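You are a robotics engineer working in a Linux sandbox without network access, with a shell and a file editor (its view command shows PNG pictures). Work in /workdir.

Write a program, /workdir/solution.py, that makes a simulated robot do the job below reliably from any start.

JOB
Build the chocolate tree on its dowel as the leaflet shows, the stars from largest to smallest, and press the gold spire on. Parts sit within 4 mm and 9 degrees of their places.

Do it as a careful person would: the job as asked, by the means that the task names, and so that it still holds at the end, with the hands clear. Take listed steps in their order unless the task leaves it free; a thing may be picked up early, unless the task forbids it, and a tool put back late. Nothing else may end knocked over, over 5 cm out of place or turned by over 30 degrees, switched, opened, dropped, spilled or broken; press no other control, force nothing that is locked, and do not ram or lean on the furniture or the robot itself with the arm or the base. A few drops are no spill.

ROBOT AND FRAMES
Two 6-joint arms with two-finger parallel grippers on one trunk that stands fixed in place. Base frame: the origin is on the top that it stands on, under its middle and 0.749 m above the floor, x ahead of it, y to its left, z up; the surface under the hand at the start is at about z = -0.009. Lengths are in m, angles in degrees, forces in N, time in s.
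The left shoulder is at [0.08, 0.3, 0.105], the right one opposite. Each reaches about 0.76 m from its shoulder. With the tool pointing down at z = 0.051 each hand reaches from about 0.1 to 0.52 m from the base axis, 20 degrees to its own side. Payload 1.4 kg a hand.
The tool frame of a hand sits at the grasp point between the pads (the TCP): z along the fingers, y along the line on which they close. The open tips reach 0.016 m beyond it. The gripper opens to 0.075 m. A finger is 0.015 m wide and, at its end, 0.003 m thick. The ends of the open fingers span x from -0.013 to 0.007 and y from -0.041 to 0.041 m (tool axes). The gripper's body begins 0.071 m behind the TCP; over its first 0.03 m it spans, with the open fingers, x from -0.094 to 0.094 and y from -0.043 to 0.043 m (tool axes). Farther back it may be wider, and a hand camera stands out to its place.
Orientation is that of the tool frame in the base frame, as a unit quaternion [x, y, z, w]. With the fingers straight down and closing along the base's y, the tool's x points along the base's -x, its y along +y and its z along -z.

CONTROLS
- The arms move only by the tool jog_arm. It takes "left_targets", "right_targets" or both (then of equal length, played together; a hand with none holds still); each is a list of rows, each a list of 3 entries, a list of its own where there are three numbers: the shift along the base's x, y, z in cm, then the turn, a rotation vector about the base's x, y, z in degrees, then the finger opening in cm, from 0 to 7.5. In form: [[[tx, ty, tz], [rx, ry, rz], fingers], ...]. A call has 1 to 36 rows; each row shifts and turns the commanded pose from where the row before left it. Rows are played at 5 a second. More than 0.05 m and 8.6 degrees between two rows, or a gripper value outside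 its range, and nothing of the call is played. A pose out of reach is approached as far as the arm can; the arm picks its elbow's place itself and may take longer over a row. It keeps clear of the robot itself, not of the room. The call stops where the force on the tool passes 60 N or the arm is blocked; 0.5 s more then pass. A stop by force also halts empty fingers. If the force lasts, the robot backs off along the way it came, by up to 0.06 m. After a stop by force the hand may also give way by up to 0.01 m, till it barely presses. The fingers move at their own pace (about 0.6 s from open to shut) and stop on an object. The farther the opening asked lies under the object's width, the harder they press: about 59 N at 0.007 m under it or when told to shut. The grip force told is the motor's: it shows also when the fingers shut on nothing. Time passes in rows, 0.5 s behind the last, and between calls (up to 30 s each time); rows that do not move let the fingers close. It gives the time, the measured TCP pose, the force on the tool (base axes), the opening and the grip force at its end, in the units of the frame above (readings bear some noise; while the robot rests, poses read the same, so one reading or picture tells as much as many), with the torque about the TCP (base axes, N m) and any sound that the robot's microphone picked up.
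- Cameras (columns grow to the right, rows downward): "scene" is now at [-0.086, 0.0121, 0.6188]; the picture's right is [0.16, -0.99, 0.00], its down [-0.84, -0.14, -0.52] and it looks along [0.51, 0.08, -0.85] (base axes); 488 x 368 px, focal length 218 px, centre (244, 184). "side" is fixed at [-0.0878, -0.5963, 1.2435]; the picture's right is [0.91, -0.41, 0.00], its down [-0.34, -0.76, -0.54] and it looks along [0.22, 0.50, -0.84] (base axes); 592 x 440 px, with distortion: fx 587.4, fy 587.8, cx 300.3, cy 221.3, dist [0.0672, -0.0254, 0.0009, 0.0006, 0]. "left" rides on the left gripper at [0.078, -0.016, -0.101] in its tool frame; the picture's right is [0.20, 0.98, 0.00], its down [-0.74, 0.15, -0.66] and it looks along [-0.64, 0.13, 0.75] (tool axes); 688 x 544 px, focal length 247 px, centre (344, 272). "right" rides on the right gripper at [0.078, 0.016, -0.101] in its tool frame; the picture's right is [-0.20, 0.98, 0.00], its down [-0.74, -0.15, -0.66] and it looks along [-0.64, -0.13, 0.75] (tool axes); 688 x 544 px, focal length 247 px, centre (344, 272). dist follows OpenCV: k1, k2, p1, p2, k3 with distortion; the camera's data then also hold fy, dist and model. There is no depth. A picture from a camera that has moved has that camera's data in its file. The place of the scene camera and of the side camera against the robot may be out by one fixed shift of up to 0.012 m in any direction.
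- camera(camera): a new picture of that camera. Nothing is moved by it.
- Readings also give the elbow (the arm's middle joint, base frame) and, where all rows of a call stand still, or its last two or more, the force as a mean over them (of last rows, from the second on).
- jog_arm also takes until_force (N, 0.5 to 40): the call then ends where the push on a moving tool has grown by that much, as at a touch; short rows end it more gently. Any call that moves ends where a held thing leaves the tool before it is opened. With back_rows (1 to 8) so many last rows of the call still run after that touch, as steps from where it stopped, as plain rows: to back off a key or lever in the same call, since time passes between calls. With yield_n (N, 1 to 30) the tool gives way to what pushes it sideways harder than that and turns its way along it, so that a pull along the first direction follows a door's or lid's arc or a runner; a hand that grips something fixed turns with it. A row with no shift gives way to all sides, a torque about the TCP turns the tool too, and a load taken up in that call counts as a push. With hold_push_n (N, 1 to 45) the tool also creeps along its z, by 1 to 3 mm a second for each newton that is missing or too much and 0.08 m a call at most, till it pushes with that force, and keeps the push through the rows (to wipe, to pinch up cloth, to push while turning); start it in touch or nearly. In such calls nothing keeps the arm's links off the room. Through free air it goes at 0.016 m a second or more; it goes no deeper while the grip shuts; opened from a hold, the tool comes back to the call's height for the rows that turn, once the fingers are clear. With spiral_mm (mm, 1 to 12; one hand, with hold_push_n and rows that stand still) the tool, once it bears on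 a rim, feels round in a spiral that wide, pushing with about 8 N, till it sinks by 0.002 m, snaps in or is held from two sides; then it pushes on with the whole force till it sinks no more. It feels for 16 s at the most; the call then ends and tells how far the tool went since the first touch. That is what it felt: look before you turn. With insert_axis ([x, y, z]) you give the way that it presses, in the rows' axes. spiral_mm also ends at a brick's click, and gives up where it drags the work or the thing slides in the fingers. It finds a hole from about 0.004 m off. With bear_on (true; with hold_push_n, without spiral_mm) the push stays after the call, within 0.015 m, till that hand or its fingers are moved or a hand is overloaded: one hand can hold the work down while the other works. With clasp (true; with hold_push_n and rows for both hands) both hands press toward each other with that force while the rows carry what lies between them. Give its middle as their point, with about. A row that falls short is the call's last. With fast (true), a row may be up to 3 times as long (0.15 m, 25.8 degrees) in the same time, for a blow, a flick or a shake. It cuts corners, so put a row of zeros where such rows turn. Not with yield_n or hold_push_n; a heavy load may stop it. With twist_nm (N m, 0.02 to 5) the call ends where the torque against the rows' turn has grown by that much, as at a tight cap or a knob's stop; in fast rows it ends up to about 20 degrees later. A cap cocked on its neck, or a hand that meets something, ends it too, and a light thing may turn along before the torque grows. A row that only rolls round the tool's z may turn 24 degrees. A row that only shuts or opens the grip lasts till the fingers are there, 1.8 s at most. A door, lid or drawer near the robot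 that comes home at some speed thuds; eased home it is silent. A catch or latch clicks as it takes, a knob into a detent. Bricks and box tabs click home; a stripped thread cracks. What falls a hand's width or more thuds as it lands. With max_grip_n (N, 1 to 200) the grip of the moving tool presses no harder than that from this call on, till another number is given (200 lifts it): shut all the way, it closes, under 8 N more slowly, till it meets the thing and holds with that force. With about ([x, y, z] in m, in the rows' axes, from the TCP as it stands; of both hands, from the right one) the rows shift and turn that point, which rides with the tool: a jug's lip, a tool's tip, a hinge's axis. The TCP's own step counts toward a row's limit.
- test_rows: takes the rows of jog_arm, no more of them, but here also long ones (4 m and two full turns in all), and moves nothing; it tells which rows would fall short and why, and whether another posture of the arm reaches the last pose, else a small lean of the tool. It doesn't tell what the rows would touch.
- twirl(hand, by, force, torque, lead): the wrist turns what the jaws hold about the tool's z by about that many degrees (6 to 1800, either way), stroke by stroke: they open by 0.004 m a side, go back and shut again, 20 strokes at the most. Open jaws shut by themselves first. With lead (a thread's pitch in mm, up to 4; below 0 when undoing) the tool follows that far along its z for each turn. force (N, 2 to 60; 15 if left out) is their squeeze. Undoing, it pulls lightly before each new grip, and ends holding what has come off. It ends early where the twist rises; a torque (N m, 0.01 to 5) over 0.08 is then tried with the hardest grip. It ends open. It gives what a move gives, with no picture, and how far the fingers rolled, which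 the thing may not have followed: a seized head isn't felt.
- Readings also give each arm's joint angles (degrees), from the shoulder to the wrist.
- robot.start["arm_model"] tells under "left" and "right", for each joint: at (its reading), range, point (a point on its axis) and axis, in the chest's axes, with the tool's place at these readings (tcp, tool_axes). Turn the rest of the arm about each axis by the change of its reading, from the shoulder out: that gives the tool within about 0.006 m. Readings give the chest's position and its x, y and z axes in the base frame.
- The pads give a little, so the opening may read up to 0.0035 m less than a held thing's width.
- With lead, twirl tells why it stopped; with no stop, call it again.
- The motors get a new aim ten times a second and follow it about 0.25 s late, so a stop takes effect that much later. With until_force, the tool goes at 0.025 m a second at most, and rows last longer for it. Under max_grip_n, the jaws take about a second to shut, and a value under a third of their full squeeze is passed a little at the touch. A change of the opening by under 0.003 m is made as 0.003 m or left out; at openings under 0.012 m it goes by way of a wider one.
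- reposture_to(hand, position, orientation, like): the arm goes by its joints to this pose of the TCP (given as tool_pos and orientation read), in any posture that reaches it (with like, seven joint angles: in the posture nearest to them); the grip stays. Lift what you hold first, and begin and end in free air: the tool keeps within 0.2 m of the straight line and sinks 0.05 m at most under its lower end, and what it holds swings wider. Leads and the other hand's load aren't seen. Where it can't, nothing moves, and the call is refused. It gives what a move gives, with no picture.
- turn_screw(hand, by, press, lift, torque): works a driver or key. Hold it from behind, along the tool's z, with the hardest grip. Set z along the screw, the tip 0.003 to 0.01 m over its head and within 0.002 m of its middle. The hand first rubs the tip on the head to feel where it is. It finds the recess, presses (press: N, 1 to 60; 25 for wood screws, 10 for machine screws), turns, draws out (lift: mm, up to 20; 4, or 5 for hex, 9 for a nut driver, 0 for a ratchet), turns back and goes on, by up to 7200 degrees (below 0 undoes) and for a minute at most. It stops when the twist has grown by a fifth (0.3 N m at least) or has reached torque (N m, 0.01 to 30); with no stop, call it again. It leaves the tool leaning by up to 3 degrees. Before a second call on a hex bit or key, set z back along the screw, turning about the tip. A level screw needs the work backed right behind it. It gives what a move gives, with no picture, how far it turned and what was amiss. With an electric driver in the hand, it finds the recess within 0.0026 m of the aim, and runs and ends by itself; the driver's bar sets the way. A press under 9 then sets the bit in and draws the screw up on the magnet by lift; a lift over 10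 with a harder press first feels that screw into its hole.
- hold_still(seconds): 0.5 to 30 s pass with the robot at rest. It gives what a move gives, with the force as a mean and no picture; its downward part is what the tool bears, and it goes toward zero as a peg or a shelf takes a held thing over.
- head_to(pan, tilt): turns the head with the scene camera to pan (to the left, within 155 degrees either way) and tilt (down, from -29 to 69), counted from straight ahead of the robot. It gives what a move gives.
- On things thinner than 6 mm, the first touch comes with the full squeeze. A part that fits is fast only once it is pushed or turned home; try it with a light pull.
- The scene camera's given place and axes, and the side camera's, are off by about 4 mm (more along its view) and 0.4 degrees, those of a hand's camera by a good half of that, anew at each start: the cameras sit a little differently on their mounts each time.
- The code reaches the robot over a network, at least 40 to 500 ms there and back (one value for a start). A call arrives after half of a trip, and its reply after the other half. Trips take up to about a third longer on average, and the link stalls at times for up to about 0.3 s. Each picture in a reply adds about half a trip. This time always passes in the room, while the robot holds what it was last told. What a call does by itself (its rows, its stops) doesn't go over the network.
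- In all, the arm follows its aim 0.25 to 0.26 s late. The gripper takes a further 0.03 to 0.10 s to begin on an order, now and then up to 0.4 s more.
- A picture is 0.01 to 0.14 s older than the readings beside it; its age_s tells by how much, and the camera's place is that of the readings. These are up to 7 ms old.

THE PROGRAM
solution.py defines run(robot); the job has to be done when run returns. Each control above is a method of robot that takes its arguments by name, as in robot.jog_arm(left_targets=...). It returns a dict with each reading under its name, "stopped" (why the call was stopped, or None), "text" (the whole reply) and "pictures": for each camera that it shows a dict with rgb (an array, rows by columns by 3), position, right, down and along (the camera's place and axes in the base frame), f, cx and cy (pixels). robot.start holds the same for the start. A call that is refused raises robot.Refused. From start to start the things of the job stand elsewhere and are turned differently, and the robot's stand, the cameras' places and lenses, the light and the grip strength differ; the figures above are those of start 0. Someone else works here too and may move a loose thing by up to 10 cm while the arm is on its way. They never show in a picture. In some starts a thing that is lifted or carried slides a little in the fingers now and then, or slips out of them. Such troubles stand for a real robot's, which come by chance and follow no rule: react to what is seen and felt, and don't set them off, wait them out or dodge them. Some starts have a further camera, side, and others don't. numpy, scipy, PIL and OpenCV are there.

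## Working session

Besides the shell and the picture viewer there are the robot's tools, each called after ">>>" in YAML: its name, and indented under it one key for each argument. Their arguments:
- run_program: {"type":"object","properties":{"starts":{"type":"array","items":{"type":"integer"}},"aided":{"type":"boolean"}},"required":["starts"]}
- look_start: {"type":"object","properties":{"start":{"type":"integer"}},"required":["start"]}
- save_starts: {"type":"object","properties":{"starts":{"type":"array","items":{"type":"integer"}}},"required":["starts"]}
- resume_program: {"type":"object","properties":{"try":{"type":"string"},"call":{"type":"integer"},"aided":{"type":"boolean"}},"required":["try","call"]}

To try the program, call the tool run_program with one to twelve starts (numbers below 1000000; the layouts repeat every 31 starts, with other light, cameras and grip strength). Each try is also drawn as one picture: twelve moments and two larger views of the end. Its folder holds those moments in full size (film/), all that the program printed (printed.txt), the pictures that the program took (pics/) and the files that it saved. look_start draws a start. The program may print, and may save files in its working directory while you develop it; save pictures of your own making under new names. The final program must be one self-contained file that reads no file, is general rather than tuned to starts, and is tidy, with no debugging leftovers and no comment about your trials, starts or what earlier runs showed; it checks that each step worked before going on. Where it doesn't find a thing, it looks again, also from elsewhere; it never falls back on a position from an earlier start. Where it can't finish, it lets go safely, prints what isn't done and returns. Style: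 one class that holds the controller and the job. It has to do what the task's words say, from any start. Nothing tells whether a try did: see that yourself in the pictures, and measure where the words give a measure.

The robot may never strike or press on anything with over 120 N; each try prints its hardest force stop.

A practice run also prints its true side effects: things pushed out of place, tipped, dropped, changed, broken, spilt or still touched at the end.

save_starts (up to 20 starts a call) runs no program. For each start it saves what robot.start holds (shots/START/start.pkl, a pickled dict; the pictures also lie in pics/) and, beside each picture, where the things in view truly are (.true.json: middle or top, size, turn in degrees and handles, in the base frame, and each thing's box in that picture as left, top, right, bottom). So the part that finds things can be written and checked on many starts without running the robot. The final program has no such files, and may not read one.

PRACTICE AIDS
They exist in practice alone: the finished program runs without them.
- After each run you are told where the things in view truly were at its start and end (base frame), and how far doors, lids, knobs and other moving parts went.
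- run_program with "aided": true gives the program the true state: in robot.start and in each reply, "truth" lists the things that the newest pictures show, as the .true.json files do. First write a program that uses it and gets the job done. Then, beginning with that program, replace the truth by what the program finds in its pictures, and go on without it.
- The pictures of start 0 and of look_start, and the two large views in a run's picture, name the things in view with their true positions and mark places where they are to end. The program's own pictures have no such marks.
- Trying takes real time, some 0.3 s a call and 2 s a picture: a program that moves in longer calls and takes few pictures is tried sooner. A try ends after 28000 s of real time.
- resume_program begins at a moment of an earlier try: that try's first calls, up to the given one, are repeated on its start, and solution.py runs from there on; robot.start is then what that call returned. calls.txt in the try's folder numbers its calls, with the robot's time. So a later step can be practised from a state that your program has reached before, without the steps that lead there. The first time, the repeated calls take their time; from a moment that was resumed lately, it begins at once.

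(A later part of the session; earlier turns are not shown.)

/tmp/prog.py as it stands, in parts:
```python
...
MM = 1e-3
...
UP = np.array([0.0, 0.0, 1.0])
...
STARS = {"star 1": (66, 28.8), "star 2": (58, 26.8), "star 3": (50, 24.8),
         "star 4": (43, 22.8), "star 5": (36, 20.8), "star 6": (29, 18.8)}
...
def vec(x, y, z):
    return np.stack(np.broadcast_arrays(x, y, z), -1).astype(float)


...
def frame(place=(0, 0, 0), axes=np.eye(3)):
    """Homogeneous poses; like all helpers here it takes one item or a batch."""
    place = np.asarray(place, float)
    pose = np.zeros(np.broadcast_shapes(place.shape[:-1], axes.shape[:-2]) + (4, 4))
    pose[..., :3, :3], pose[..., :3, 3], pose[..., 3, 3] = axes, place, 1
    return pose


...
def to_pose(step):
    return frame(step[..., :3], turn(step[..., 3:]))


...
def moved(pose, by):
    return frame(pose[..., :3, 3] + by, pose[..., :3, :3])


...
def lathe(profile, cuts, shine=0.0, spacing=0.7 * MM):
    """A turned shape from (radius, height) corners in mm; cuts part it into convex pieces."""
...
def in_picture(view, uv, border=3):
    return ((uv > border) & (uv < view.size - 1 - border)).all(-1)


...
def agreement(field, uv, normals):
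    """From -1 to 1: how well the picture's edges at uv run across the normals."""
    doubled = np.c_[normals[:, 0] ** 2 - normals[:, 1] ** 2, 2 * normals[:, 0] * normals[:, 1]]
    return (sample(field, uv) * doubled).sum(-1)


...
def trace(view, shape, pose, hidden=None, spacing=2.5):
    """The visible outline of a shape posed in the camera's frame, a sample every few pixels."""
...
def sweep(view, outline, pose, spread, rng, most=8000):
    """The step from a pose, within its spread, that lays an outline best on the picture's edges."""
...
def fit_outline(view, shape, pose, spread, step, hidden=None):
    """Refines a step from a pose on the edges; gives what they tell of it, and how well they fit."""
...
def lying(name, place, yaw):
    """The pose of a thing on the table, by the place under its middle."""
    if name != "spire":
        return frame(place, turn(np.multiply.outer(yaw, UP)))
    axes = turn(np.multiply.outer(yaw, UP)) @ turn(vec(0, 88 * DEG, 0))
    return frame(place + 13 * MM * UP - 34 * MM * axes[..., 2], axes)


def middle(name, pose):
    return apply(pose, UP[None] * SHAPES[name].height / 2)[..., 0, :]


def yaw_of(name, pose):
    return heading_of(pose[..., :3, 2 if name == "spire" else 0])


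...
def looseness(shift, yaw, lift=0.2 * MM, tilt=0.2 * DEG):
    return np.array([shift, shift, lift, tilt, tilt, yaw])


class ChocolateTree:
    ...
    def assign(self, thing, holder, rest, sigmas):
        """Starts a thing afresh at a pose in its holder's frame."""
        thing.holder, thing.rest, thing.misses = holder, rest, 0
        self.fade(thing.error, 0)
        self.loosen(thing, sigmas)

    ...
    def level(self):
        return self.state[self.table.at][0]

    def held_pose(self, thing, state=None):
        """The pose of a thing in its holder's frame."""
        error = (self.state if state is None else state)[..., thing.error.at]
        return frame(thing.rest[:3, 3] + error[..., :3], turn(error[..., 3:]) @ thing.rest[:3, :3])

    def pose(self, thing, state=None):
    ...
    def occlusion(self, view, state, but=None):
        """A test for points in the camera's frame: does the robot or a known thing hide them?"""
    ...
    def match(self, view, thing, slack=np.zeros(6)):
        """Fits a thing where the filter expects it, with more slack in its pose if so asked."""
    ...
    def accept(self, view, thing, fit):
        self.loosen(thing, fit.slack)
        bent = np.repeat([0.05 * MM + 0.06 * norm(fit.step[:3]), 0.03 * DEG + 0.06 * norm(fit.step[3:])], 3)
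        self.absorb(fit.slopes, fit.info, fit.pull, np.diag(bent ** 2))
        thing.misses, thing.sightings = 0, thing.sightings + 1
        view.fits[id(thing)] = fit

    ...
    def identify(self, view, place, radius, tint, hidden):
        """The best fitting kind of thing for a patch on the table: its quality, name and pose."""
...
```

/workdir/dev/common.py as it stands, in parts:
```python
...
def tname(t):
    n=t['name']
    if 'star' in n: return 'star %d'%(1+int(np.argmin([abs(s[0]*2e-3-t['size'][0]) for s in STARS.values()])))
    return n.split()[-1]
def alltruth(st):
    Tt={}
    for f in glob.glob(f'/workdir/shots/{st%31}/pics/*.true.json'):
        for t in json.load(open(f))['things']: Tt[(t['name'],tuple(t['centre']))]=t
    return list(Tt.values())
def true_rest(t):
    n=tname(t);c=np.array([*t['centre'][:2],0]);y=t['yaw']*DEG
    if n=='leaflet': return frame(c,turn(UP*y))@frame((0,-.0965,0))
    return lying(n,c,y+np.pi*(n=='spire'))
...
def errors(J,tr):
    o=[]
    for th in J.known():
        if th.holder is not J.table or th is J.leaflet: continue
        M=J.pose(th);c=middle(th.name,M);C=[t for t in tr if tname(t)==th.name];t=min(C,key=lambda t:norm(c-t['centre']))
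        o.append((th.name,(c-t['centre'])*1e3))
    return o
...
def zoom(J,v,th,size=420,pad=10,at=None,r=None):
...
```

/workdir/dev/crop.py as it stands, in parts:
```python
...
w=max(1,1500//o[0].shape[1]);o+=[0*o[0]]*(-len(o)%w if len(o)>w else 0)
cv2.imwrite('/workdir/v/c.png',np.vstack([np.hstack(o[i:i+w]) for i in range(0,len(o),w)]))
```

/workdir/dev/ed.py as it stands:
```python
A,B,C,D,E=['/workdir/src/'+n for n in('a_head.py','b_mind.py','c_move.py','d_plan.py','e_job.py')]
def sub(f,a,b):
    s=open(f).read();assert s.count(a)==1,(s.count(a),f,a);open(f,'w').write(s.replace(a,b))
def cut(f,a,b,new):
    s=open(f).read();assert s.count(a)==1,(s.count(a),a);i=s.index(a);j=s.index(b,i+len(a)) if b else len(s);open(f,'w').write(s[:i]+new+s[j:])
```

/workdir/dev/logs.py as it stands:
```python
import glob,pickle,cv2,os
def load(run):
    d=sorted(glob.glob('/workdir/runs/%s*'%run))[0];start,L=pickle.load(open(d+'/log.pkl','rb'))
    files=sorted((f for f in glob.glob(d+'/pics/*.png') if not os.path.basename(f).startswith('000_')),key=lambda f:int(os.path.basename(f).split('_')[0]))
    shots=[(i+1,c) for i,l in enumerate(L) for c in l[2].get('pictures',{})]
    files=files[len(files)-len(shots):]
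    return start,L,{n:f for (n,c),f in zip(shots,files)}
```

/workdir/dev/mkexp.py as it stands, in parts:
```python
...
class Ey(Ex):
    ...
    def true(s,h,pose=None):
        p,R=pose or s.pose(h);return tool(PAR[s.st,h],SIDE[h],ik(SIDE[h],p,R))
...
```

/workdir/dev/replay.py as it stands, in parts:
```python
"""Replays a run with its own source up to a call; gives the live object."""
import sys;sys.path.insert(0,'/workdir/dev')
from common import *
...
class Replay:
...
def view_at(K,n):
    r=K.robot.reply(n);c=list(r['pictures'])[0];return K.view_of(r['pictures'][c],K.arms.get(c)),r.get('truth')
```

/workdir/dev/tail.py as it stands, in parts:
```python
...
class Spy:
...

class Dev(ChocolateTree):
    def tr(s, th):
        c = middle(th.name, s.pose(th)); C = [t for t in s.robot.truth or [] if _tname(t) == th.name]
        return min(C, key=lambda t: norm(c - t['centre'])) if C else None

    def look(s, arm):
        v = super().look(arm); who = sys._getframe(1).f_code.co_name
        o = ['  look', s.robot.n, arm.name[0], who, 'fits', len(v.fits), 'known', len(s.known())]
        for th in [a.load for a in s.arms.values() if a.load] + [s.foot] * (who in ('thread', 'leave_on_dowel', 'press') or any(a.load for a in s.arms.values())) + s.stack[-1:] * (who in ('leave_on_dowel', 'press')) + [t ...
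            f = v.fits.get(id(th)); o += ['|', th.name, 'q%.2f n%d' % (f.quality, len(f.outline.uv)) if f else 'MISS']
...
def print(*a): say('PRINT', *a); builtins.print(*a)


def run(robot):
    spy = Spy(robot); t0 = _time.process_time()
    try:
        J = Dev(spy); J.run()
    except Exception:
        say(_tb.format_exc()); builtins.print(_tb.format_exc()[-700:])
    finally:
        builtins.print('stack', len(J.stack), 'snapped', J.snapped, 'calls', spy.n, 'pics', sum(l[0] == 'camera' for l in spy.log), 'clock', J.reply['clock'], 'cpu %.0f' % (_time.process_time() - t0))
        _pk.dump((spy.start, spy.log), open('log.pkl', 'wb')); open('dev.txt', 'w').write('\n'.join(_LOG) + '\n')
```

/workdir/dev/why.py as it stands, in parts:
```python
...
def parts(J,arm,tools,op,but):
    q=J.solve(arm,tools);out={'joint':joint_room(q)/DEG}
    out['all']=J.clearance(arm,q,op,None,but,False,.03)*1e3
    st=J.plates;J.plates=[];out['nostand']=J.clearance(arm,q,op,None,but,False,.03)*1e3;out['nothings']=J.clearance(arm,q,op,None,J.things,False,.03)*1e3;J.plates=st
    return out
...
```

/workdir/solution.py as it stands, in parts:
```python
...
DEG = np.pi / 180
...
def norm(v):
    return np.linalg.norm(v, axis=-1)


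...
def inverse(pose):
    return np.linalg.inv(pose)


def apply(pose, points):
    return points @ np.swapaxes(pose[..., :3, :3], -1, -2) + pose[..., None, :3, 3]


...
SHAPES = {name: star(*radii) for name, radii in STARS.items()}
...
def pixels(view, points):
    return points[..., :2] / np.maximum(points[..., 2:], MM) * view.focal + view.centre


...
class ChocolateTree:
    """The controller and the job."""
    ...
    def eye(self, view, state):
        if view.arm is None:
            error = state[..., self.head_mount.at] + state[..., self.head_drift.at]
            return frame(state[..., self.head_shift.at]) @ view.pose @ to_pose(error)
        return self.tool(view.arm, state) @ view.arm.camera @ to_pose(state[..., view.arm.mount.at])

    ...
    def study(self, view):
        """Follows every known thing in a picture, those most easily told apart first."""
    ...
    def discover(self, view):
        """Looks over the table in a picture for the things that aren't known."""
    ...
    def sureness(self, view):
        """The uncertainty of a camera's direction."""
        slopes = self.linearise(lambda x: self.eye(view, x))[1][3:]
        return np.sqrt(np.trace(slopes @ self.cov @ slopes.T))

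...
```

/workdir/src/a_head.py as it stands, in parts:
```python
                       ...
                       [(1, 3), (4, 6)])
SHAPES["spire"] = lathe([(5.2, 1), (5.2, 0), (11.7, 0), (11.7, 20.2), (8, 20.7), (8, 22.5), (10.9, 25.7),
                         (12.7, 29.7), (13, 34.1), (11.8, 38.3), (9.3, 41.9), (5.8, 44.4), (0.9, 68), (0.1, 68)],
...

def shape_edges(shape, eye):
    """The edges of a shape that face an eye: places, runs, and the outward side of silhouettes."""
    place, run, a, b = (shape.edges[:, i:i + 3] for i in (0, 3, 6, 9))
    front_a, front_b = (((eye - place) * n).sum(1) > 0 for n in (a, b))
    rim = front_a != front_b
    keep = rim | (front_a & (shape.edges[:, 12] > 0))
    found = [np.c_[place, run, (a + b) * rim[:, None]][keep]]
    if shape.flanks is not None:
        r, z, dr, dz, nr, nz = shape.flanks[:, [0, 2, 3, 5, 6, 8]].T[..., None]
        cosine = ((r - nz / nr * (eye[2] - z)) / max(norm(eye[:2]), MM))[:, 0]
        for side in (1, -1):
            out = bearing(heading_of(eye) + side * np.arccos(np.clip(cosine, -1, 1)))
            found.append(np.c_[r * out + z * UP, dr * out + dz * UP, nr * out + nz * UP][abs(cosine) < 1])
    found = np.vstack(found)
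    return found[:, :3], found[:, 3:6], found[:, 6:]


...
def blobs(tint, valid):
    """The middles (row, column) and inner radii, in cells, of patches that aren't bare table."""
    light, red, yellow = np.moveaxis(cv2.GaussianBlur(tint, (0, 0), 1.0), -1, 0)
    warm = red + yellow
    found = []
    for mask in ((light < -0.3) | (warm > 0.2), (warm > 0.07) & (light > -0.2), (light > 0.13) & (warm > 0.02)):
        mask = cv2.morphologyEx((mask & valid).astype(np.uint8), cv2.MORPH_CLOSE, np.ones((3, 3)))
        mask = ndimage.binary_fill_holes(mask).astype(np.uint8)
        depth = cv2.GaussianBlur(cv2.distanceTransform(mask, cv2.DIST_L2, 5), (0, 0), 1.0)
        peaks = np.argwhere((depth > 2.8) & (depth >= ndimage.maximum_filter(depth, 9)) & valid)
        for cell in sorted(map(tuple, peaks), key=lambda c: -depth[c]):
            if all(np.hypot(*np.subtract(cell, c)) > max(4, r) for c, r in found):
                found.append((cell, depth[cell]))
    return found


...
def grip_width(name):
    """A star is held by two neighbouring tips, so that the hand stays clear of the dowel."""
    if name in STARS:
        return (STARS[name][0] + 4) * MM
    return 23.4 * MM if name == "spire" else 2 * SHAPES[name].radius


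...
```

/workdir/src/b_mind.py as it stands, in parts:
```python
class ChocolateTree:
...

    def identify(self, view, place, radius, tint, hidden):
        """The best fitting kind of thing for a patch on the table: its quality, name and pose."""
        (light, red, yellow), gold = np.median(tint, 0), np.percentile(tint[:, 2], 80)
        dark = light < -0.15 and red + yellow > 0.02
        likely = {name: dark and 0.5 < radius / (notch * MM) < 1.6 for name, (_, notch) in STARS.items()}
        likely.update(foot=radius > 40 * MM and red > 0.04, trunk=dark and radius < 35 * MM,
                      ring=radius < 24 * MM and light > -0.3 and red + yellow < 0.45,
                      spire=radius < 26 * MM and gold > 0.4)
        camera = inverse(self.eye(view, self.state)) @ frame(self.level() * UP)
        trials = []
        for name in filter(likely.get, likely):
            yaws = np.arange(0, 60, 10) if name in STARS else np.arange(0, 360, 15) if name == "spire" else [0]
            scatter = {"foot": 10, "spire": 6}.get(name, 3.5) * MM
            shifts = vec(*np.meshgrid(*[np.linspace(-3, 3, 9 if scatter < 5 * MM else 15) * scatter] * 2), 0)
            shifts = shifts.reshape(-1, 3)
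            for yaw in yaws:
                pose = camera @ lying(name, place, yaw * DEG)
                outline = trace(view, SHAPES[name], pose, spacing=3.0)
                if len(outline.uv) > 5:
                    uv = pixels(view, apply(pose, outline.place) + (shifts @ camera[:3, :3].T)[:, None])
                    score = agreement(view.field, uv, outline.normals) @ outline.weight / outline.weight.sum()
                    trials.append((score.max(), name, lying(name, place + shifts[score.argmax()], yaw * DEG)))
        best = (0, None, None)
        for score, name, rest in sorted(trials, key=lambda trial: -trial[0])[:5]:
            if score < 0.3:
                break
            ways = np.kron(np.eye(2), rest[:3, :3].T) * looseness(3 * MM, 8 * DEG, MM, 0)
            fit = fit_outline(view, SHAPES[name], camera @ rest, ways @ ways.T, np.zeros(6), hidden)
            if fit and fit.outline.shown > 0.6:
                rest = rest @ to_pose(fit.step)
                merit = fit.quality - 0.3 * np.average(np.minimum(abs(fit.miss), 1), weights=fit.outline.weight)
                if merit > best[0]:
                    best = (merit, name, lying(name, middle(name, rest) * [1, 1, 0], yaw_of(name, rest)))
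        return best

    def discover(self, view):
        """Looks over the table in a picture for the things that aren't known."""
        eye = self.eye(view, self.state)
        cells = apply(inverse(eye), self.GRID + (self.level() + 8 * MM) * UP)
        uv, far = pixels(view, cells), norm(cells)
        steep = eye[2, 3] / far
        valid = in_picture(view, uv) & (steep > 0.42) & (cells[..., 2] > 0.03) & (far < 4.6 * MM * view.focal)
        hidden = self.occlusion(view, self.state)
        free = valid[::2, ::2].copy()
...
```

```bash
cd /workdir; cat > /tmp/e1.py <<'EOF'
import sys; sys.path.insert(0,'/workdir/dev')
from ed import *
T='/workdir/dev/tail.py'
sub(T,'''class Dev(ChocolateTree):
''','''import io as _io, zlib as _zl
_SNAP = {}
class _P(_pk.Pickler):
    def persistent_id(s, o): return next((n for n, v in SHAPES.items() if v is o), None) if type(o) is Record else None


class Dev(ChocolateTree):
    def view_of(s, picture, arm):
        b = _io.BytesIO(); _P(b).dump({k: v for k, v in vars(s).items() if k not in ('robot', 'reply', 'spots', 'prospect', 'stand', 'plates') and not callable(v)}); _SNAP[s.robot.n] = b.getvalue()
        return super().view_of(picture, arm)

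''')
sub(T,'''open('dev.txt', 'w')''','''_pk.dump(_SNAP, open('snap.pkl', 'wb')); open('dev.txt', 'w')''')
EOF
python /tmp/e1.py
cat >> dev/replay.py <<'EOF'
import io,functools
class U(pickle.Unpickler):
    def persistent_load(s,n): return SHAPES[n]
@functools.lru_cache(2)
def snaps(run):
    d=sorted(glob.glob('/workdir/runs/%s*'%run))[0];R=Replay(run,10**9)
    if not os.path.exists(d+'/snap.pkl'):
        m=types.ModuleType('old');exec(compile(open(d+'/solution.py').read(),d+'/solution.py','exec'),m.__dict__);m.print=lambda *a:0
        J=m.Dev(m.Spy(R));S={};vo=J.view_of
        class P(pickle.Pickler):
            def persistent_id(s,o): return next((n for n,v in m.SHAPES.items() if v is o),None) if type(o) is Record else None
        def view_of(p,a):
            b=io.BytesIO();P(b).dump({k:v for k,v in vars(J).items() if k not in('robot','reply') and not callable(v)});S[R.i]=b.getvalue();return vo(p,a)
        J.view_of=view_of
        try: J.run()
        except (Stop,Exception): pass
        pickle.dump(S,open(d+'/snap.pkl','wb'))
    return R,pickle.load(open(d+'/snap.pkl','rb'))
def at(run,n):
    """the state before picture n was studied, as an object of the current source, with that view and the truth"""
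    R,S=snaps(run);K=ChocolateTree(Record(start=R.start));new=dict(vars(K));K.__dict__.update(U(io.BytesIO(S[n])).load());K.robot=R
    for a,b in list(zip(K.things,new['things']))+list(zip(K.arms.values(),new['arms'].values())):
        for k,v in vars(b).items():
            if not hasattr(a,k): setattr(a,k,v)
    return (K,*view_at(K,n))
EOF
cat > /tmp/a.py <<'EOF'
import sys;sys.path.insert(0,'/workdir/dev')
from replay import *
run='017_start3';R,S=snaps(run);ims=[]
for n in sorted(S):
    if n==0 or n>171: continue
    K,v,tr=at(run,n);K.study(v)
    sp=[t for t in tr or [] if 'spire' in t['name']]
    if not sp: continue
    c=np.array(sp[0]['centre'])+[.006,.004,0];f=K.discover(v) if K.sureness(v)<1.2*DEG else []
    near=[x for x in f if norm((x[3]-c)[:2])<.04];eye=K.eye(v,K.state);d=c-eye[:3,3]
    print(n,'d%.2f steep %.2f'%(norm(d),-d[2]/norm(d)),[(round(x[0],2),x[1],round(x[4]*1e3),x[5].round(2)) for x in near])
    uv=pixels(v,apply(inverse(eye),c[None]))[0]
    im=cv2.getRectSubPix(v.image[:,:,::-1].astype('u1'),(100,100),tuple(map(float,uv)))[::-1,::-1];im=cv2.resize(im,(200,200),interpolation=cv2.INTER_CUBIC);cv2.putText(im,str(n),(3,15),0,.5,(0,255,255));ims.append(im)
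ims+=[0*ims[0]]*(-len(ims)%7);cv2.imwrite('/workdir/v/c.png',np.vstack([np.hstack(ims[i:i+7]) for i in range(0,len(ims),7)]))
EOF
python /tmp/a.py
```

```text
7 d0.32 steep 0.86 []
10 d0.28 steep 0.91 [(0, None, 16221, array([-0.4,  0.2,  0.9], dtype=float32))]
13 d0.35 steep 0.67 [(np.float64(0.06), 'star 6', 13541, array([-0.5,  0.3,  0.9], dtype=float32))]
16 d0.38 steep 0.67 [(np.float64(0.02), 'trunk', 14650, array([-0.5,  0.3,  0.9], dtype=float32))]
21 d0.33 steep 0.84 []
24 d0.27 steep 0.93 []
27 d0.35 steep 0.71 []
30 d0.26 steep 0.97 []
35 d0.43 steep 0.65 []
40 d0.39 steep 0.52 [(np.float64(0.23), 'trunk', 15372, array([-0.9,  0.1,  0.1], dtype=float32))]
45 d0.45 steep 0.57 []
50 d0.30 steep 0.70 []
55 d0.37 steep 0.60 []
60 d0.45 steep 0.42 []
63 d0.28 steep 0.82 []
66 d0.26 steep 0.58 []
69 d0.30 steep 0.74 []
74 d0.58 steep 0.45 []
79 d0.24 steep 0.71 []
82 d0.26 steep 0.93 [(np.float64(0.47), 'spire', 8315, array([-0.5,  0.2,  0.9], dtype=float32))]
85 d0.33 steep 0.69 [(np.float64(0.44), 'spire', 10835, array([-0. ,  0.1,  0.7], dtype=float32)), (np.float64(0.48), 'spire', 2853, array([0.2, 0.1, 0.6], dtype=float32))]
90 d0.45 steep 0.51 []
94 d0.25 steep 0.79 [(np.float64(0.38), 'spire', 10747, array([-0.4,  0.3,  0.9], dtype=float32))]
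99 d0.36 steep 0.69 []
102 d0.27 steep 0.80 []
107 d0.54 steep 0.44 []
112 d0.28 steep 0.90 [(np.float64(0.39), 'spire', 5456, array([-0.7,  0.1,  0.3], dtype=float32)), (np.float64(0.36), 'spire', 3089, array([0.2, 0.1, 0.6], dtype=float32))]
115 d0.32 steep 0.81 []
120 d0.45 steep 0.33 []
123 d0.28 steep 0.76 [(np.float64(0.05), 'trunk', 13518, array([-0.9,  0.2,  0.9], dtype=float32))]
126 d0.52 steep 0.50 []
129 d0.53 steep 0.43 []
134 d0.46 steep 0.55 []
139 d0.46 steep 0.50 []
142 d0.31 steep 0.68 []
148 d0.17 steep 0.98 []
151 d0.37 steep 0.72 []
156 d0.28 steep 0.95 []
161 d0.38 steep 0.66 []
166 d0.33 steep 0.70 []
171 d0.35 steep 0.60 [(np.float64(0.62), 'spire', 12722, array([-0.9,  0.2,  0.9], dtype=float32)), (np.float64(0.28), 'spire', 3177, array([0.1, 0.1, 0.3], dtype=float32))]
```

View /workdir/v/c.png

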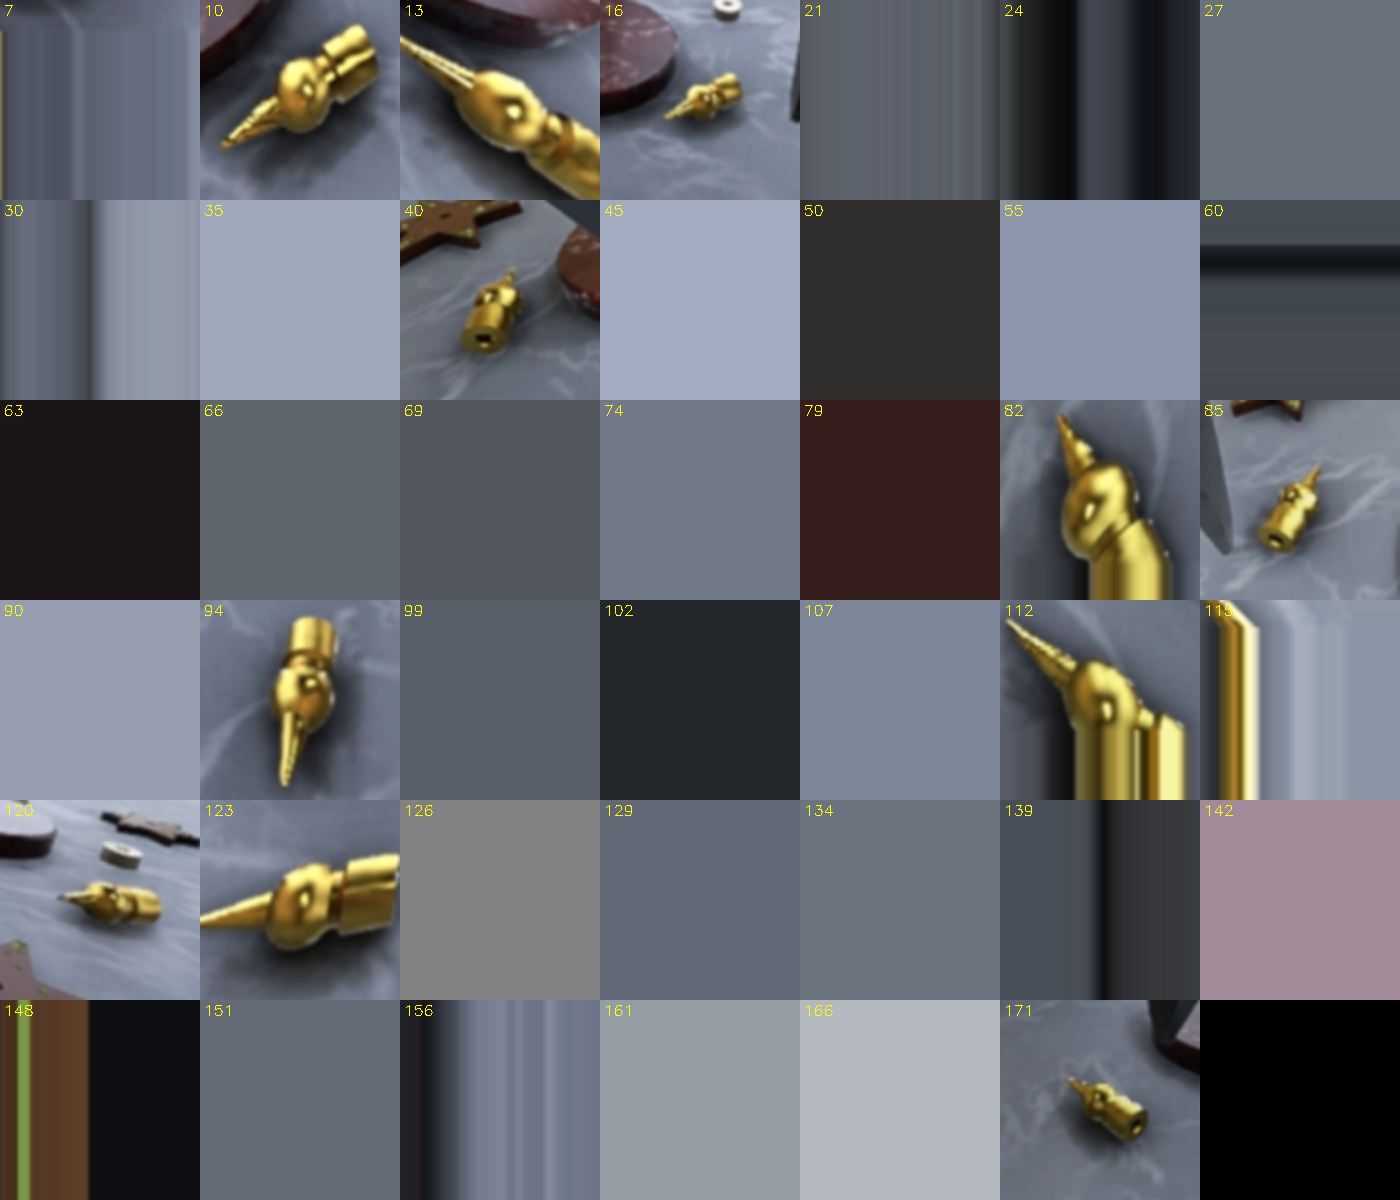

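```bash
cd /workdir; cat > /tmp/a.py <<'EOF'
import sys;sys.path.insert(0,'/workdir/dev')
from replay import *
run='017_start3';ims=[]
K0,v,_=at(run,176);rest=K0.held_pose(K0.parts[-1])
for n in (10,13,16,40,82,85,94,123):
    K,v,tr=at(run,n);K.study(v);sp=K.parts[-1];K.assign(sp,K.table,rest,looseness(4*MM,4*DEG));f=K.match(v,sp);K.accept(v,sp,f)
    print(n,'q%.2f'%f.quality,'merit %.2f'%(f.quality-.3*np.average(np.minimum(abs(f.miss),1),weights=f.outline.weight)),f.outline.shown);ims.append(zoom(K,v,sp,350))
for r,n in ((run,208),(run,216),(run,219),('016_start3',95)):
    K,v,tr=at(r,n);sp=K.parts[-1];f=K.match(v,sp);print(n,'q%.2f'%f.quality,f.surprise,f.doubt,f.step*1e3);K.study(v);ims.append(zoom(K,v,sp,350))
cv2.imwrite('/workdir/v/c.png',np.vstack([np.hstack(ims[i:i+4]) for i in range(0,len(ims),4)]))
EOF
python /tmp/a.py
```

```text
10 q0.78 merit 0.65 1.0
13 q0.87 merit 0.73 1.0
16 q0.73 merit 0.57 1.0
40 q0.82 merit 0.71 1.0
82 q0.65 merit 0.50 1.0
85 q0.61 merit 0.45 1.0
94 q0.75 merit 0.59 1.0
123 q0.80 merit 0.67 1.0
208 q0.80 8.682213809627472 0.0017314639854273872 [  2.327   0.868  -3.717  -6.467 -13.406   0.493]
216 q0.56 5.4647550442824695 0.0007782629387324368 [ -0.467   0.117   1.014  -2.833 -17.662  -0.489]
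219 q0.63 13.150585427371203 0.0004589988548268634 [ 0.092  0.366  1.342  5.387 -2.366 22.958]
95 q0.63 3.173051326836558 0.0015800531158633357 [  0.2   0.6  -1.8  13.7 -22.3  -0.4]
```

View /workdir/v/c.png

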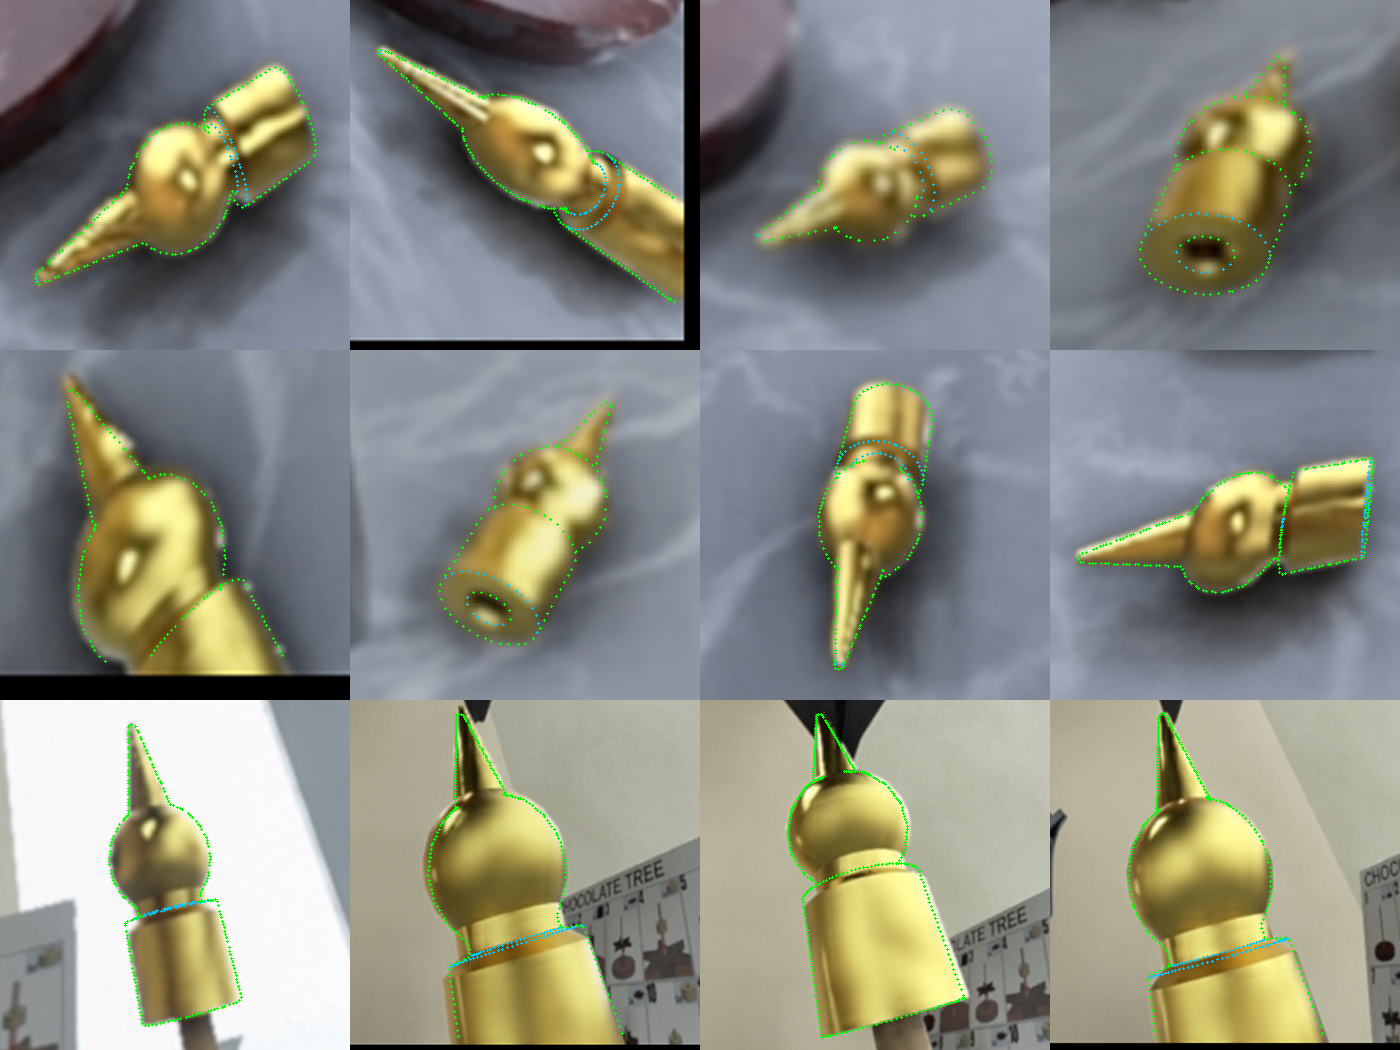

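```bash
cd /workdir; cat > /tmp/a.py <<'EOF'
import sys;sys.path.insert(0,'/workdir/dev')
from replay import *
import re
V=[]
for run in ('016_start3','016_start8','016_start16','017_start3','017_start16','017_start25'):
    L=open(glob.glob(f'/workdir/runs/{run}')[0]+'/dev.txt').read().split('\n');k=next(i for i,l in enumerate(L) if 'leave_on' in l)
    for l in L[k:]:
        if l.startswith('  look'):
            n=int(l.split()[1]);K,v,tr=at(run,n);sp=K.parts[-1];f=K.match(v,sp,looseness(MM,0,MM,DEG))
            P=inverse(K.eye(v,K.state))@K.pose(sp)@to_pose(f.step);V.append((v,P,K.occlusion(v,K.state,sp)))
print(len(V))
def shape(p):
    rs,hs,rc,hc,rn,R,c,rk,rt=p
    a0=np.arcsin(rn/R);a1=np.pi-np.arcsin(rk/R);arc=[(R*np.sin(a),c-R*np.cos(a)) for a in np.linspace(a0,a1,9)]
    pr=[(5.2,1),(5.2,0),(rs,0),(rs,hs),(rc,hc),(rn,hc)]+arc+[(rt,68),(0.1,68)]
    return lathe(pr,[(2,4),(6,14),(14,15)],.15),pr
sp=np.diag([1.5*MM]*3+[2*DEG,2*DEG,1e-6])**2
def score(sh):
    return np.array([fit_outline(v,sh,P,sp,np.zeros(6),h).quality for v,P,h in V])
print(score(SHAPES['spire']).round(2),score(SHAPES['spire']).mean())
p=np.array([11.9,19.3,10.3,21,8,13,33.3,5.8,.9]);best=score(shape(p)[0]).mean();print(best)
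for d in (.5,.3,.15,.15):
    for i in range(len(p)):
        for s in (1,-1):
            while True:
                q=p.copy();q[i]+=s*d;b=score(shape(q)[0]).mean()
                if b>best+.001: p,best=q,b
                else: break
    print(p,best,flush=True)
print(score(shape(p)[0]).round(2));print(np.round(shape(p)[1],1).tolist())
EOF
time python /tmp/a.py; python - <<'EOF'
import json,glob
for f in glob.glob('/workdir/shots/3/pics/*scene*.true.json'):
    for t in json.load(open(f))['things']:
        if 'spire' in t['name']: print(t)
EOF
```

```text
21
[0.8 0.6 0.6 0.7 0.9 0.8 0.8 0.8 0.9 0.8 0.9 0.8 0.8 0.7 0.8 0.8 0.8 0.8 0.8 0.8 0.7] 0.7855476713321553
0.7649421944272403
[11.9 18.3  9.3 21.   9.5 13.  33.3  5.8  1.4] 0.8293140010114319
[11.9 18.6  9.  21.   9.2 13.  33.3  5.8  1.4] 0.858016877939078
[11.9 18.8  9.  21.   9.  13.  33.3  5.8  1.4] 0.8655849566257046
[11.9 18.8  9.  21.   9.  13.  33.3  5.8  1.4] 0.8655849566257046
[0.8 0.9 0.7 0.8 1.  0.9 0.8 0.9 0.9 0.9 0.9 0.9 0.8 0.9 0.8 0.9 0.9 0.8 0.9 0.9 0.8]
[[5.2, 1.0], [5.2, 0.0], [11.9, 0.0], [11.9, 18.8], [9.0, 21.0], [9.0, 21.0], [9.0, 24.0], [11.0, 26.4], [12.3, 29.2], [13.0, 32.2], [12.8, 35.3], [12.0, 38.3], [10.5, 41.0], [8.4, 43.2], [5.8, 44.9], [1.4, 68.0], [0.1, 68.0]]
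{'name': 'gold spire', 'centre': [0.234, -0.087, 0.005], 'size': [0.027, 0.027, 0.068], 'yaw': -127.0, 'tilt': 88, 'foot_top_z': [-0.01, 0.02], 'box': [228, 212, 248, 223]}
real	1m0.174s
user	1m15.737s
sys	0m0.944s
```

```bash
cd /workdir; cat > /tmp/e1.py <<'EOF'
import sys; sys.path.insert(0,'/workdir/dev')
from ed import *
cut(A,'SHAPES["spire"] = lathe(','def shape_edges','''SHAPES["spire"] = lathe([(5.2, 1), (5.2, 0), (11.9, 0), (11.9, 18.8), (9, 21), (9, 24), (11, 26.4), (12.3, 29.2),
                         (13, 32.2), (12.8, 35.3), (12, 38.3), (10.5, 41), (8.4, 43.2), (5.8, 44.9), (1.4, 68),
                         (0.1, 68)], [(2, 4), (5, 13), (13, 14)], shine=0.15)


''')
sub(A,'''    for mask in ((light < -0.3) | (warm > 0.2), (warm > 0.07) & (light > -0.2), (light > 0.13) & (warm > 0.02)):
''','''    for mask in (yellow - red > 0.3, (light < -0.3) | (warm > 0.2), (warm > 0.07) & (light > -0.2),
                 (light > 0.13) & (warm > 0.02)):
''')
sub(A,'return 23.4 * MM if','return 23.8 * MM if')
EOF
python /tmp/e1.py
cat > dev/recall.py <<'EOF'
"""discover's recall with everything but the foot forgotten"""
from replay import *
import collections
res=collections.defaultdict(list);bad=[]
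for run in sys.argv[1:]:
    R,S=snaps(run);ns=[n for n in sorted(S) if n and 'scene' not in R.L[n-1][2]['pictures']]
    for n in ns[:22]:
        K,v,tr=at(run,n);K.study(v)
        if not v.fits or any(a.load for a in K.arms.values()): continue
        eye=K.eye(v,K.state);seen=[]
        T=[t for t in tr if tname(t) not in('leaflet','foot')];off=np.median([e for _,e in errors(K,alltruth(int(run.split('start')[1])))],0)*1e-3
        for p in K.parts: p.holder=None
        hid=K.occlusion(v,K.state);K.discover(v)
        for t in T:
            c=np.array(t['centre'])+off;d=c-eye[:3,3];P=apply(inverse(eye),c+np.array([[0,0,0],[.03,0,0],[-.03,0,0],[0,.03,0],[0,-.03,0]]))
            got=[p for p in K.parts if p.holder and p.name==tname(t) and norm((middle(p.name,K.pose(p))-c)[:2])<.012];seen+=got
            if in_picture(v,pixels(v,P)).all() and not hid(P).any() and -d[2]/norm(d)>.55 and norm(d)<.44:
                res[tname(t)[:4]].append(bool(got))
                if not got: bad.append((run,n,tname(t),round(norm(d),2),round(-d[2]/norm(d),2)))
        for p in K.parts:
            if p.holder and not any(p is s for s in seen): print('FALSE',run,n,p.name,K.pose(p)[:3,3])
print({k:'%d/%d'%(sum(v),len(v)) for k,v in res.items()});print(bad)
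EOF
cd dev; time python recall.py 017_start3 016_start8 016_start16 017_start25
```

```text
FALSE 016_start16 27 star 2 [ 0.616 -0.134 -0.004]
FALSE 017_start25 10 ring [ 0.288 -0.455 -0.004]
FALSE 017_start25 13 trunk [ 0.227  0.054 -0.004]
{'star': '30/47', 'trun': '7/8', 'ring': '59/61', 'spir': '10/12'}
[('017_start3', 7, 'star 5', np.float64(0.4), np.float64(0.71)), ('017_start3', 24, 'star 4', np.float64(0.36), np.float64(0.72)), ('017_start3', 40, 'star 1', np.float64(0.36), np.float64(0.58)), ('017_start3', 69, 'star 3', np.float64(0.37), np.float64(0.61)), ('017_start3', 82, 'star 3', np.float64(0.41), np.float64(0.61)), ('017_start3', 85, 'star 6', np.float64(0.33), np.float64(0.7)), ('017_start3', 85, 'spire', np.float64(0.33), np.float64(0.69)), ('017_start3', 90, 'star 5', np.float64(0.31), np.float64(0.78)), ('016_start8', 16, 'star 2', np.float64(0.41), np.float64(0.57)), ('016_start8', 21, 'star 1', np.float64(0.4), np.float64(0.58)), ('016_start16', 10, 'star 3', np.float64(0.34), np.float64(0.72)), ('016_start16', 10, 'star 5', np.float64(0.38), np.float64(0.65)), ('016_start16', 27, 'ring', np.float64(0.38), np.float64(0.65)), ('016_start16', 27, 'ring', np.float64(0.36), np.float64(0.69)), ('017_start25', 7, 'star 2', np.float64(0.36), np.float64(0.69)), ('017_start25', 7, 'star 5', np.float64(0.4), np.float64(0.62)), ('017_start25', 13, 'trunk', np.float64(0.24), np.float64(0.72)), ('017_start25', 16, 'star 2', np.float64(0.43), np.float64(0.61)), ('017_start25', 16, 'star 5', np.float64(0.38), np.float64(0.69)), ('017_start25', 27, 'star 4', np.float64(0.36), np.float64(0.68)), ('017_start25', 30, 'star 2', np.float64(0.41), np.float64(0.64)), ('017_start25', 35, 'spire', np.float64(0.18), np.float64(0.87))]
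real	0m38.523s
user	0m53.081s
sys	0m0.323s
```

```bash
cd /workdir; cat > /tmp/a.py <<'EOF'
import sys;sys.path.insert(0,'/workdir/dev')
from replay import *
B=[('017_start3', 7, 'star 5'), ('017_start3', 24, 'star 4'), ('017_start3', 40, 'star 1'), ('017_start3', 69, 'star 3'), ('017_start3', 82, 'star 3'), ('017_start3', 85, 'star 6'), ('017_start3', 90, 'star 5'), ('016_start8', 16, 'star 2'), ('016_start8', 21, 'star 1'), ('016_start16', 10, 'star 3'), ('016_start16', 10, 'star 5'),('016_start16', 27, 'star 1'),('017_start25', 7, 'star 2'), ('017_start25', 16, 'star 5'), ('017_start25', 27, 'star 4'), ('017_start25', 30, 'star 2'), ('017_start25', 35, 'spire'),('017_start25', 13, 'trunk')]
ims=[]
for run,n,name in B:
    K,v,tr=at(run,n);K.study(v);t=[t for t in tr if tname(t)==name][0];off=np.median([e for _,e in errors(K,alltruth(int(run.split('start')[1])))],0)*1e-3
    for p in K.parts: p.holder=None
    c=np.array(t['centre'])+off;f=K.discover(v);near=[x for x in f if norm((x[3]-c)[:2])<.04]
    for p in K.parts: p.holder=None
    th=next(p for p in K.parts if p.name==name);K.assign(th,K.table,moved(true_rest(t),off*[1,1,0]),looseness(4*MM,3*DEG));f=K.match(v,th);K.accept(v,th,f)
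    print(run,n,name,'true q%.2f m%.2f'%(f.quality,f.quality-.3*np.average(np.minimum(abs(f.miss),1),weights=f.outline.weight)),[(float(round(x[0],2)),x[1],round(x[4]*2),((x[3]-c)[:2]*1e3).round(),x[5].round(2).tolist()) for x in near]);ims.append(zoom(K,v,th,250))
cv2.imwrite('/workdir/v/c.png',np.vstack([np.hstack(ims[i:i+6]) for i in range(0,len(ims),6)]))
EOF
python /tmp/a.py | sed 's/array//g; s/\(\.[0-9][0-9]\)[0-9]*/\1/g'
```

```text
017_start3 7 star 5 true q0.82 m0.74 [(0.22, 'star 4', 34, ([-9., -1.]), [-0.93, 0.30, 0.21])]
017_start3 24 star 4 true q0.84 m0.76 [(0.08, 'star 3', 37, ([-1.,  1.]), [-0.44, 0.28, 0.18])]
017_start3 40 star 1 true q0.86 m0.78 [(0.0, None, 23, ([ 1., 36.]), [-1.89, 0.07, 0.00]), (0.0, None, 21, ([-25.,  26.]), [-0.40, 0.05, 0.10]), (0.05, 'star 6', 11, ([-17., -34.]), [-1.75, 0.14, -0.01]), (0.0, None, 6, ([11., -2.]), [-0.28, 0.07, 0.00])]
017_start3 69 star 3 true q0.86 m0.79 [(0.17, 'star 2', 41, ([-2., -4.]), [-1.13, 0.34, 0.38])]
017_start3 82 star 3 true q0.80 m0.72 [(0.21, 'star 2', 40, ([-6., -2.]), [-0.91, 0.25, 0.28])]
017_start3 85 star 6 true q0.90 m0.83 [(0.0, None, 25, ([-5.,  1.]), [-0.12, 0.23, 0.12])]
017_start3 90 star 5 true q0.82 m0.74 [(0.0, None, 31, ([-11.,   6.]), [-0.43, 0.03, -0.10])]
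016_start8 16 star 2 true q0.85 m0.80 [(0.44, 'star 1', 43, ([-10.,   6.]), [-0.41, 0.28, 0.15])]
016_start8 21 star 1 true q0.83 m0.76 [(0.39, 'star 2', 40, ([-6., 18.]), [-0.67, 0.11, 0.07])]
016_start16 10 star 3 true q0.85 m0.77 [(0.19, 'star 2', 41, ([ 4., -1.]), [-0.69, 0.15, 0.01])]
016_start16 10 star 5 true q0.86 m0.80 [(0.19, 'star 4', 34, ([ 0., -2.]), [-1.21, 0.33, 0.17])]
016_start16 27 star 1 true q0.84 m0.77 [(0.56, 'star 2', 37, ([-20.,   9.]), [-0.93, 0.23, 0.15])]
017_start25 7 star 2 true q0.82 m0.75 [(0.26, 'star 1', 43, ([ 2., -3.]), [-0.40, 0.31, 0.15])]
017_start25 16 star 5 true q0.80 m0.72 [(0.23, 'trunk', 35, ([14., -2.]), [-0.60, 0.09, 0.02])]
017_start25 27 star 4 true q0.88 m0.80 [(0.28, 'star 3', 38, ([-11.,  -1.]), [-0.49, 0.23, 0.07])]
017_start25 30 star 2 true q0.87 m0.80 [(0.26, 'star 2', 41, ([  5., -12.]), [-0.5, 0.44, 0.27])]
017_start25 35 spire true q0.72 m0.57 [(0.42, 'spire', 10, ([-2.,  2.]), [-0.46, 0.31, 0.87]), (0.43, 'spire', 9, ([-18.,   8.]), [-0.27, 0.30, 0.87]), (0.38, 'spire', 18, ([-28.,  20.]), [-0.69, 0.14, 0.31])]
017_start25 13 trunk true q0.88 m0.79 [(0.79, 'trunk', 22, ([8., 3.]), [-1.82, 0.21, 0.03])]
```

View /workdir/v/c.png

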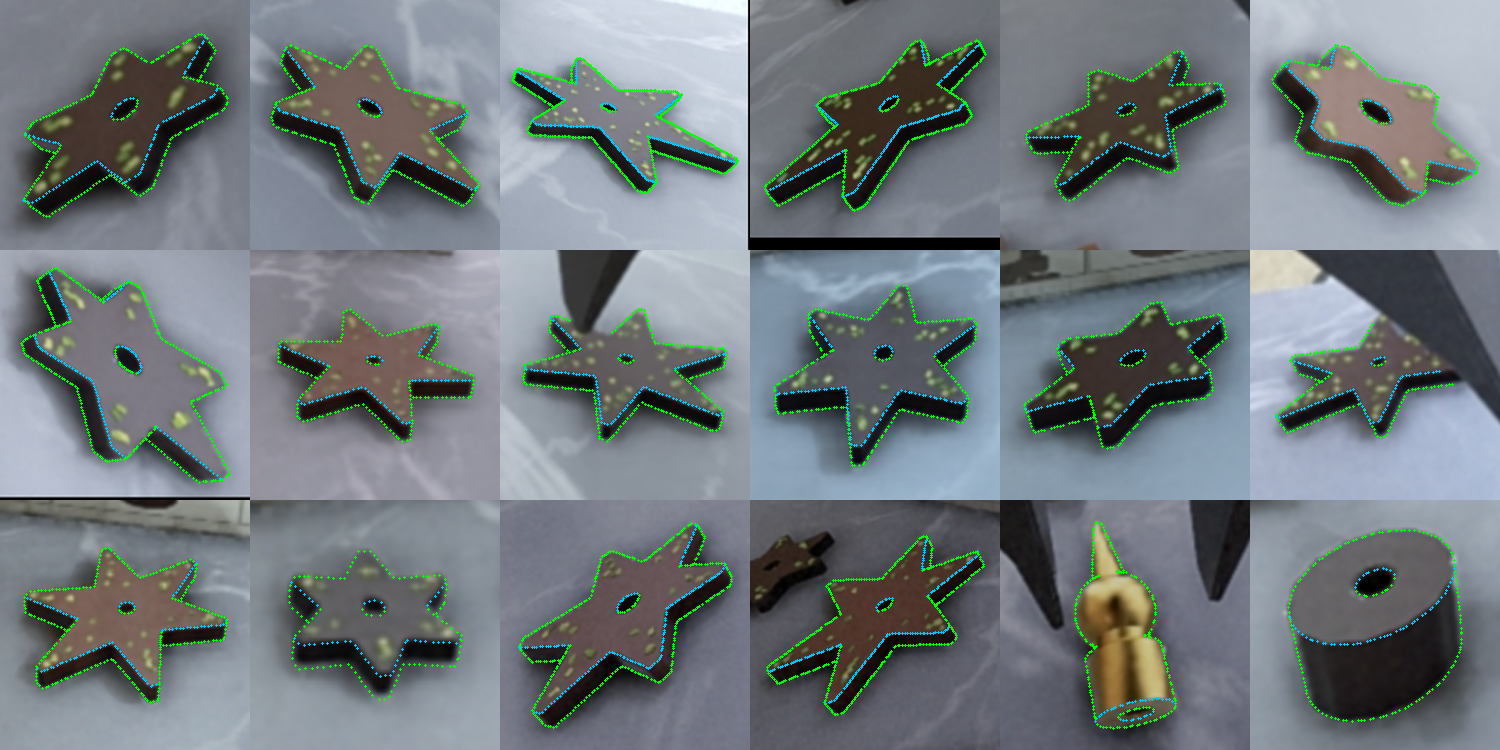

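```bash
cd /workdir; cat > /tmp/e1.py <<'EOF'
import sys; sys.path.insert(0,'/workdir/dev')
from ed import *
cut(B,'    def identify(self','    def discover(self','''    def identify(self, view, place, radius, tint, hidden):
        """The best fitting kind of thing for a patch on the table: its merit, name and pose."""
        light, red, yellow = np.median(tint, 0)
        likely = {name: 0.45 < radius / (notch * MM) < 2.3 for name, (_, notch) in STARS.items()}
        likely.update(trunk=light < -0.1 and 8 * MM < radius < 38 * MM,
                      ring=radius < 28 * MM and light > -0.3 and red + yellow < 0.45,
                      spire=radius < 36 * MM and np.percentile(tint[:, 2], 80) > 0.4)
        camera = inverse(self.eye(view, self.state)) @ frame(self.level() * UP)
        trials = []
        for name in filter(likely.get, likely):
            yaws = np.arange(0, 60, 12) if name in STARS else np.arange(0, 360, 15) if name == "spire" else [0]
            reach = 4 if name == "ring" else 7
            shifts = vec(*np.mgrid[-reach:reach + 1, -reach:reach + 1].reshape(2, -1), 0) * 3 * MM
            for yaw in yaws:
                pose = camera @ lying(name, place, yaw * DEG)
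                outline = trace(view, SHAPES[name], pose, spacing=3.0)
                if len(outline.uv) > 5:
                    uv = pixels(view, apply(pose, outline.place) + (shifts @ camera[:3, :3].T)[:, None])
                    score = agreement(view.field, uv, outline.normals) @ outline.weight / outline.weight.sum()
                    trials.append((score.max(), name, lying(name, place + shifts[score.argmax()], yaw * DEG)))
        best = (0, None, None)
        for score, name, rest in sorted(trials, key=lambda trial: -trial[0])[:6]:
            if score < 0.25:
                break
            ways = np.kron(np.eye(2), rest[:3, :3].T) * looseness(2 * MM, 4 * DEG, MM, 0)
            shape, pose, spread = SHAPES[name], camera @ rest, ways @ ways.T
            step = sweep(view, trace(view, shape, pose), pose, spread, self.rng, 600)
            fit = fit_outline(view, shape, pose, spread, step, hidden)
            if fit and fit.outline.shown > 0.6:
                rest = rest @ to_pose(fit.step)
                merit = fit.quality - 0.3 * np.average(np.minimum(abs(fit.miss), 1), weights=fit.outline.weight)
                if merit - 0.1 * (name in STARS) > best[0]:
                    rest = lying(name, middle(name, rest) * [1, 1, 0], yaw_of(name, rest))
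                    best = (merit - 0.1 * (name in STARS), name, rest)
        return best

''')
EOF
python /tmp/e1.py; cd dev; time python recall.py 017_start3 016_start8 016_start16 017_start25 | sed 's/np.float64//g'
```

```text
FALSE 017_start25 7 star 5 [ 0.457  0.192 -0.   ]
FALSE 017_start25 10 ring [ 0.288 -0.455 -0.004]
FALSE 017_start25 13 trunk [ 0.227  0.054 -0.004]
FALSE 017_start25 16 star 2 [ 0.445  0.069 -0.004]
FALSE 017_start25 16 star 5 [ 0.456  0.192 -0.004]
{'star': '44/47', 'trun': '7/8', 'ring': '59/61', 'spir': '12/12'}
[('016_start16', 27, 'ring', (0.38), (0.65)), ('016_start16', 27, 'ring', (0.36), (0.69)), ('017_start25', 7, 'star 5', (0.4), (0.62)), ('017_start25', 13, 'trunk', (0.24), (0.72)), ('017_start25', 16, 'star 2', (0.43), (0.61)), ('017_start25', 16, 'star 5', (0.38), (0.69))]
real	1m21.995s
user	1m37.152s
sys	0m0.340s
```

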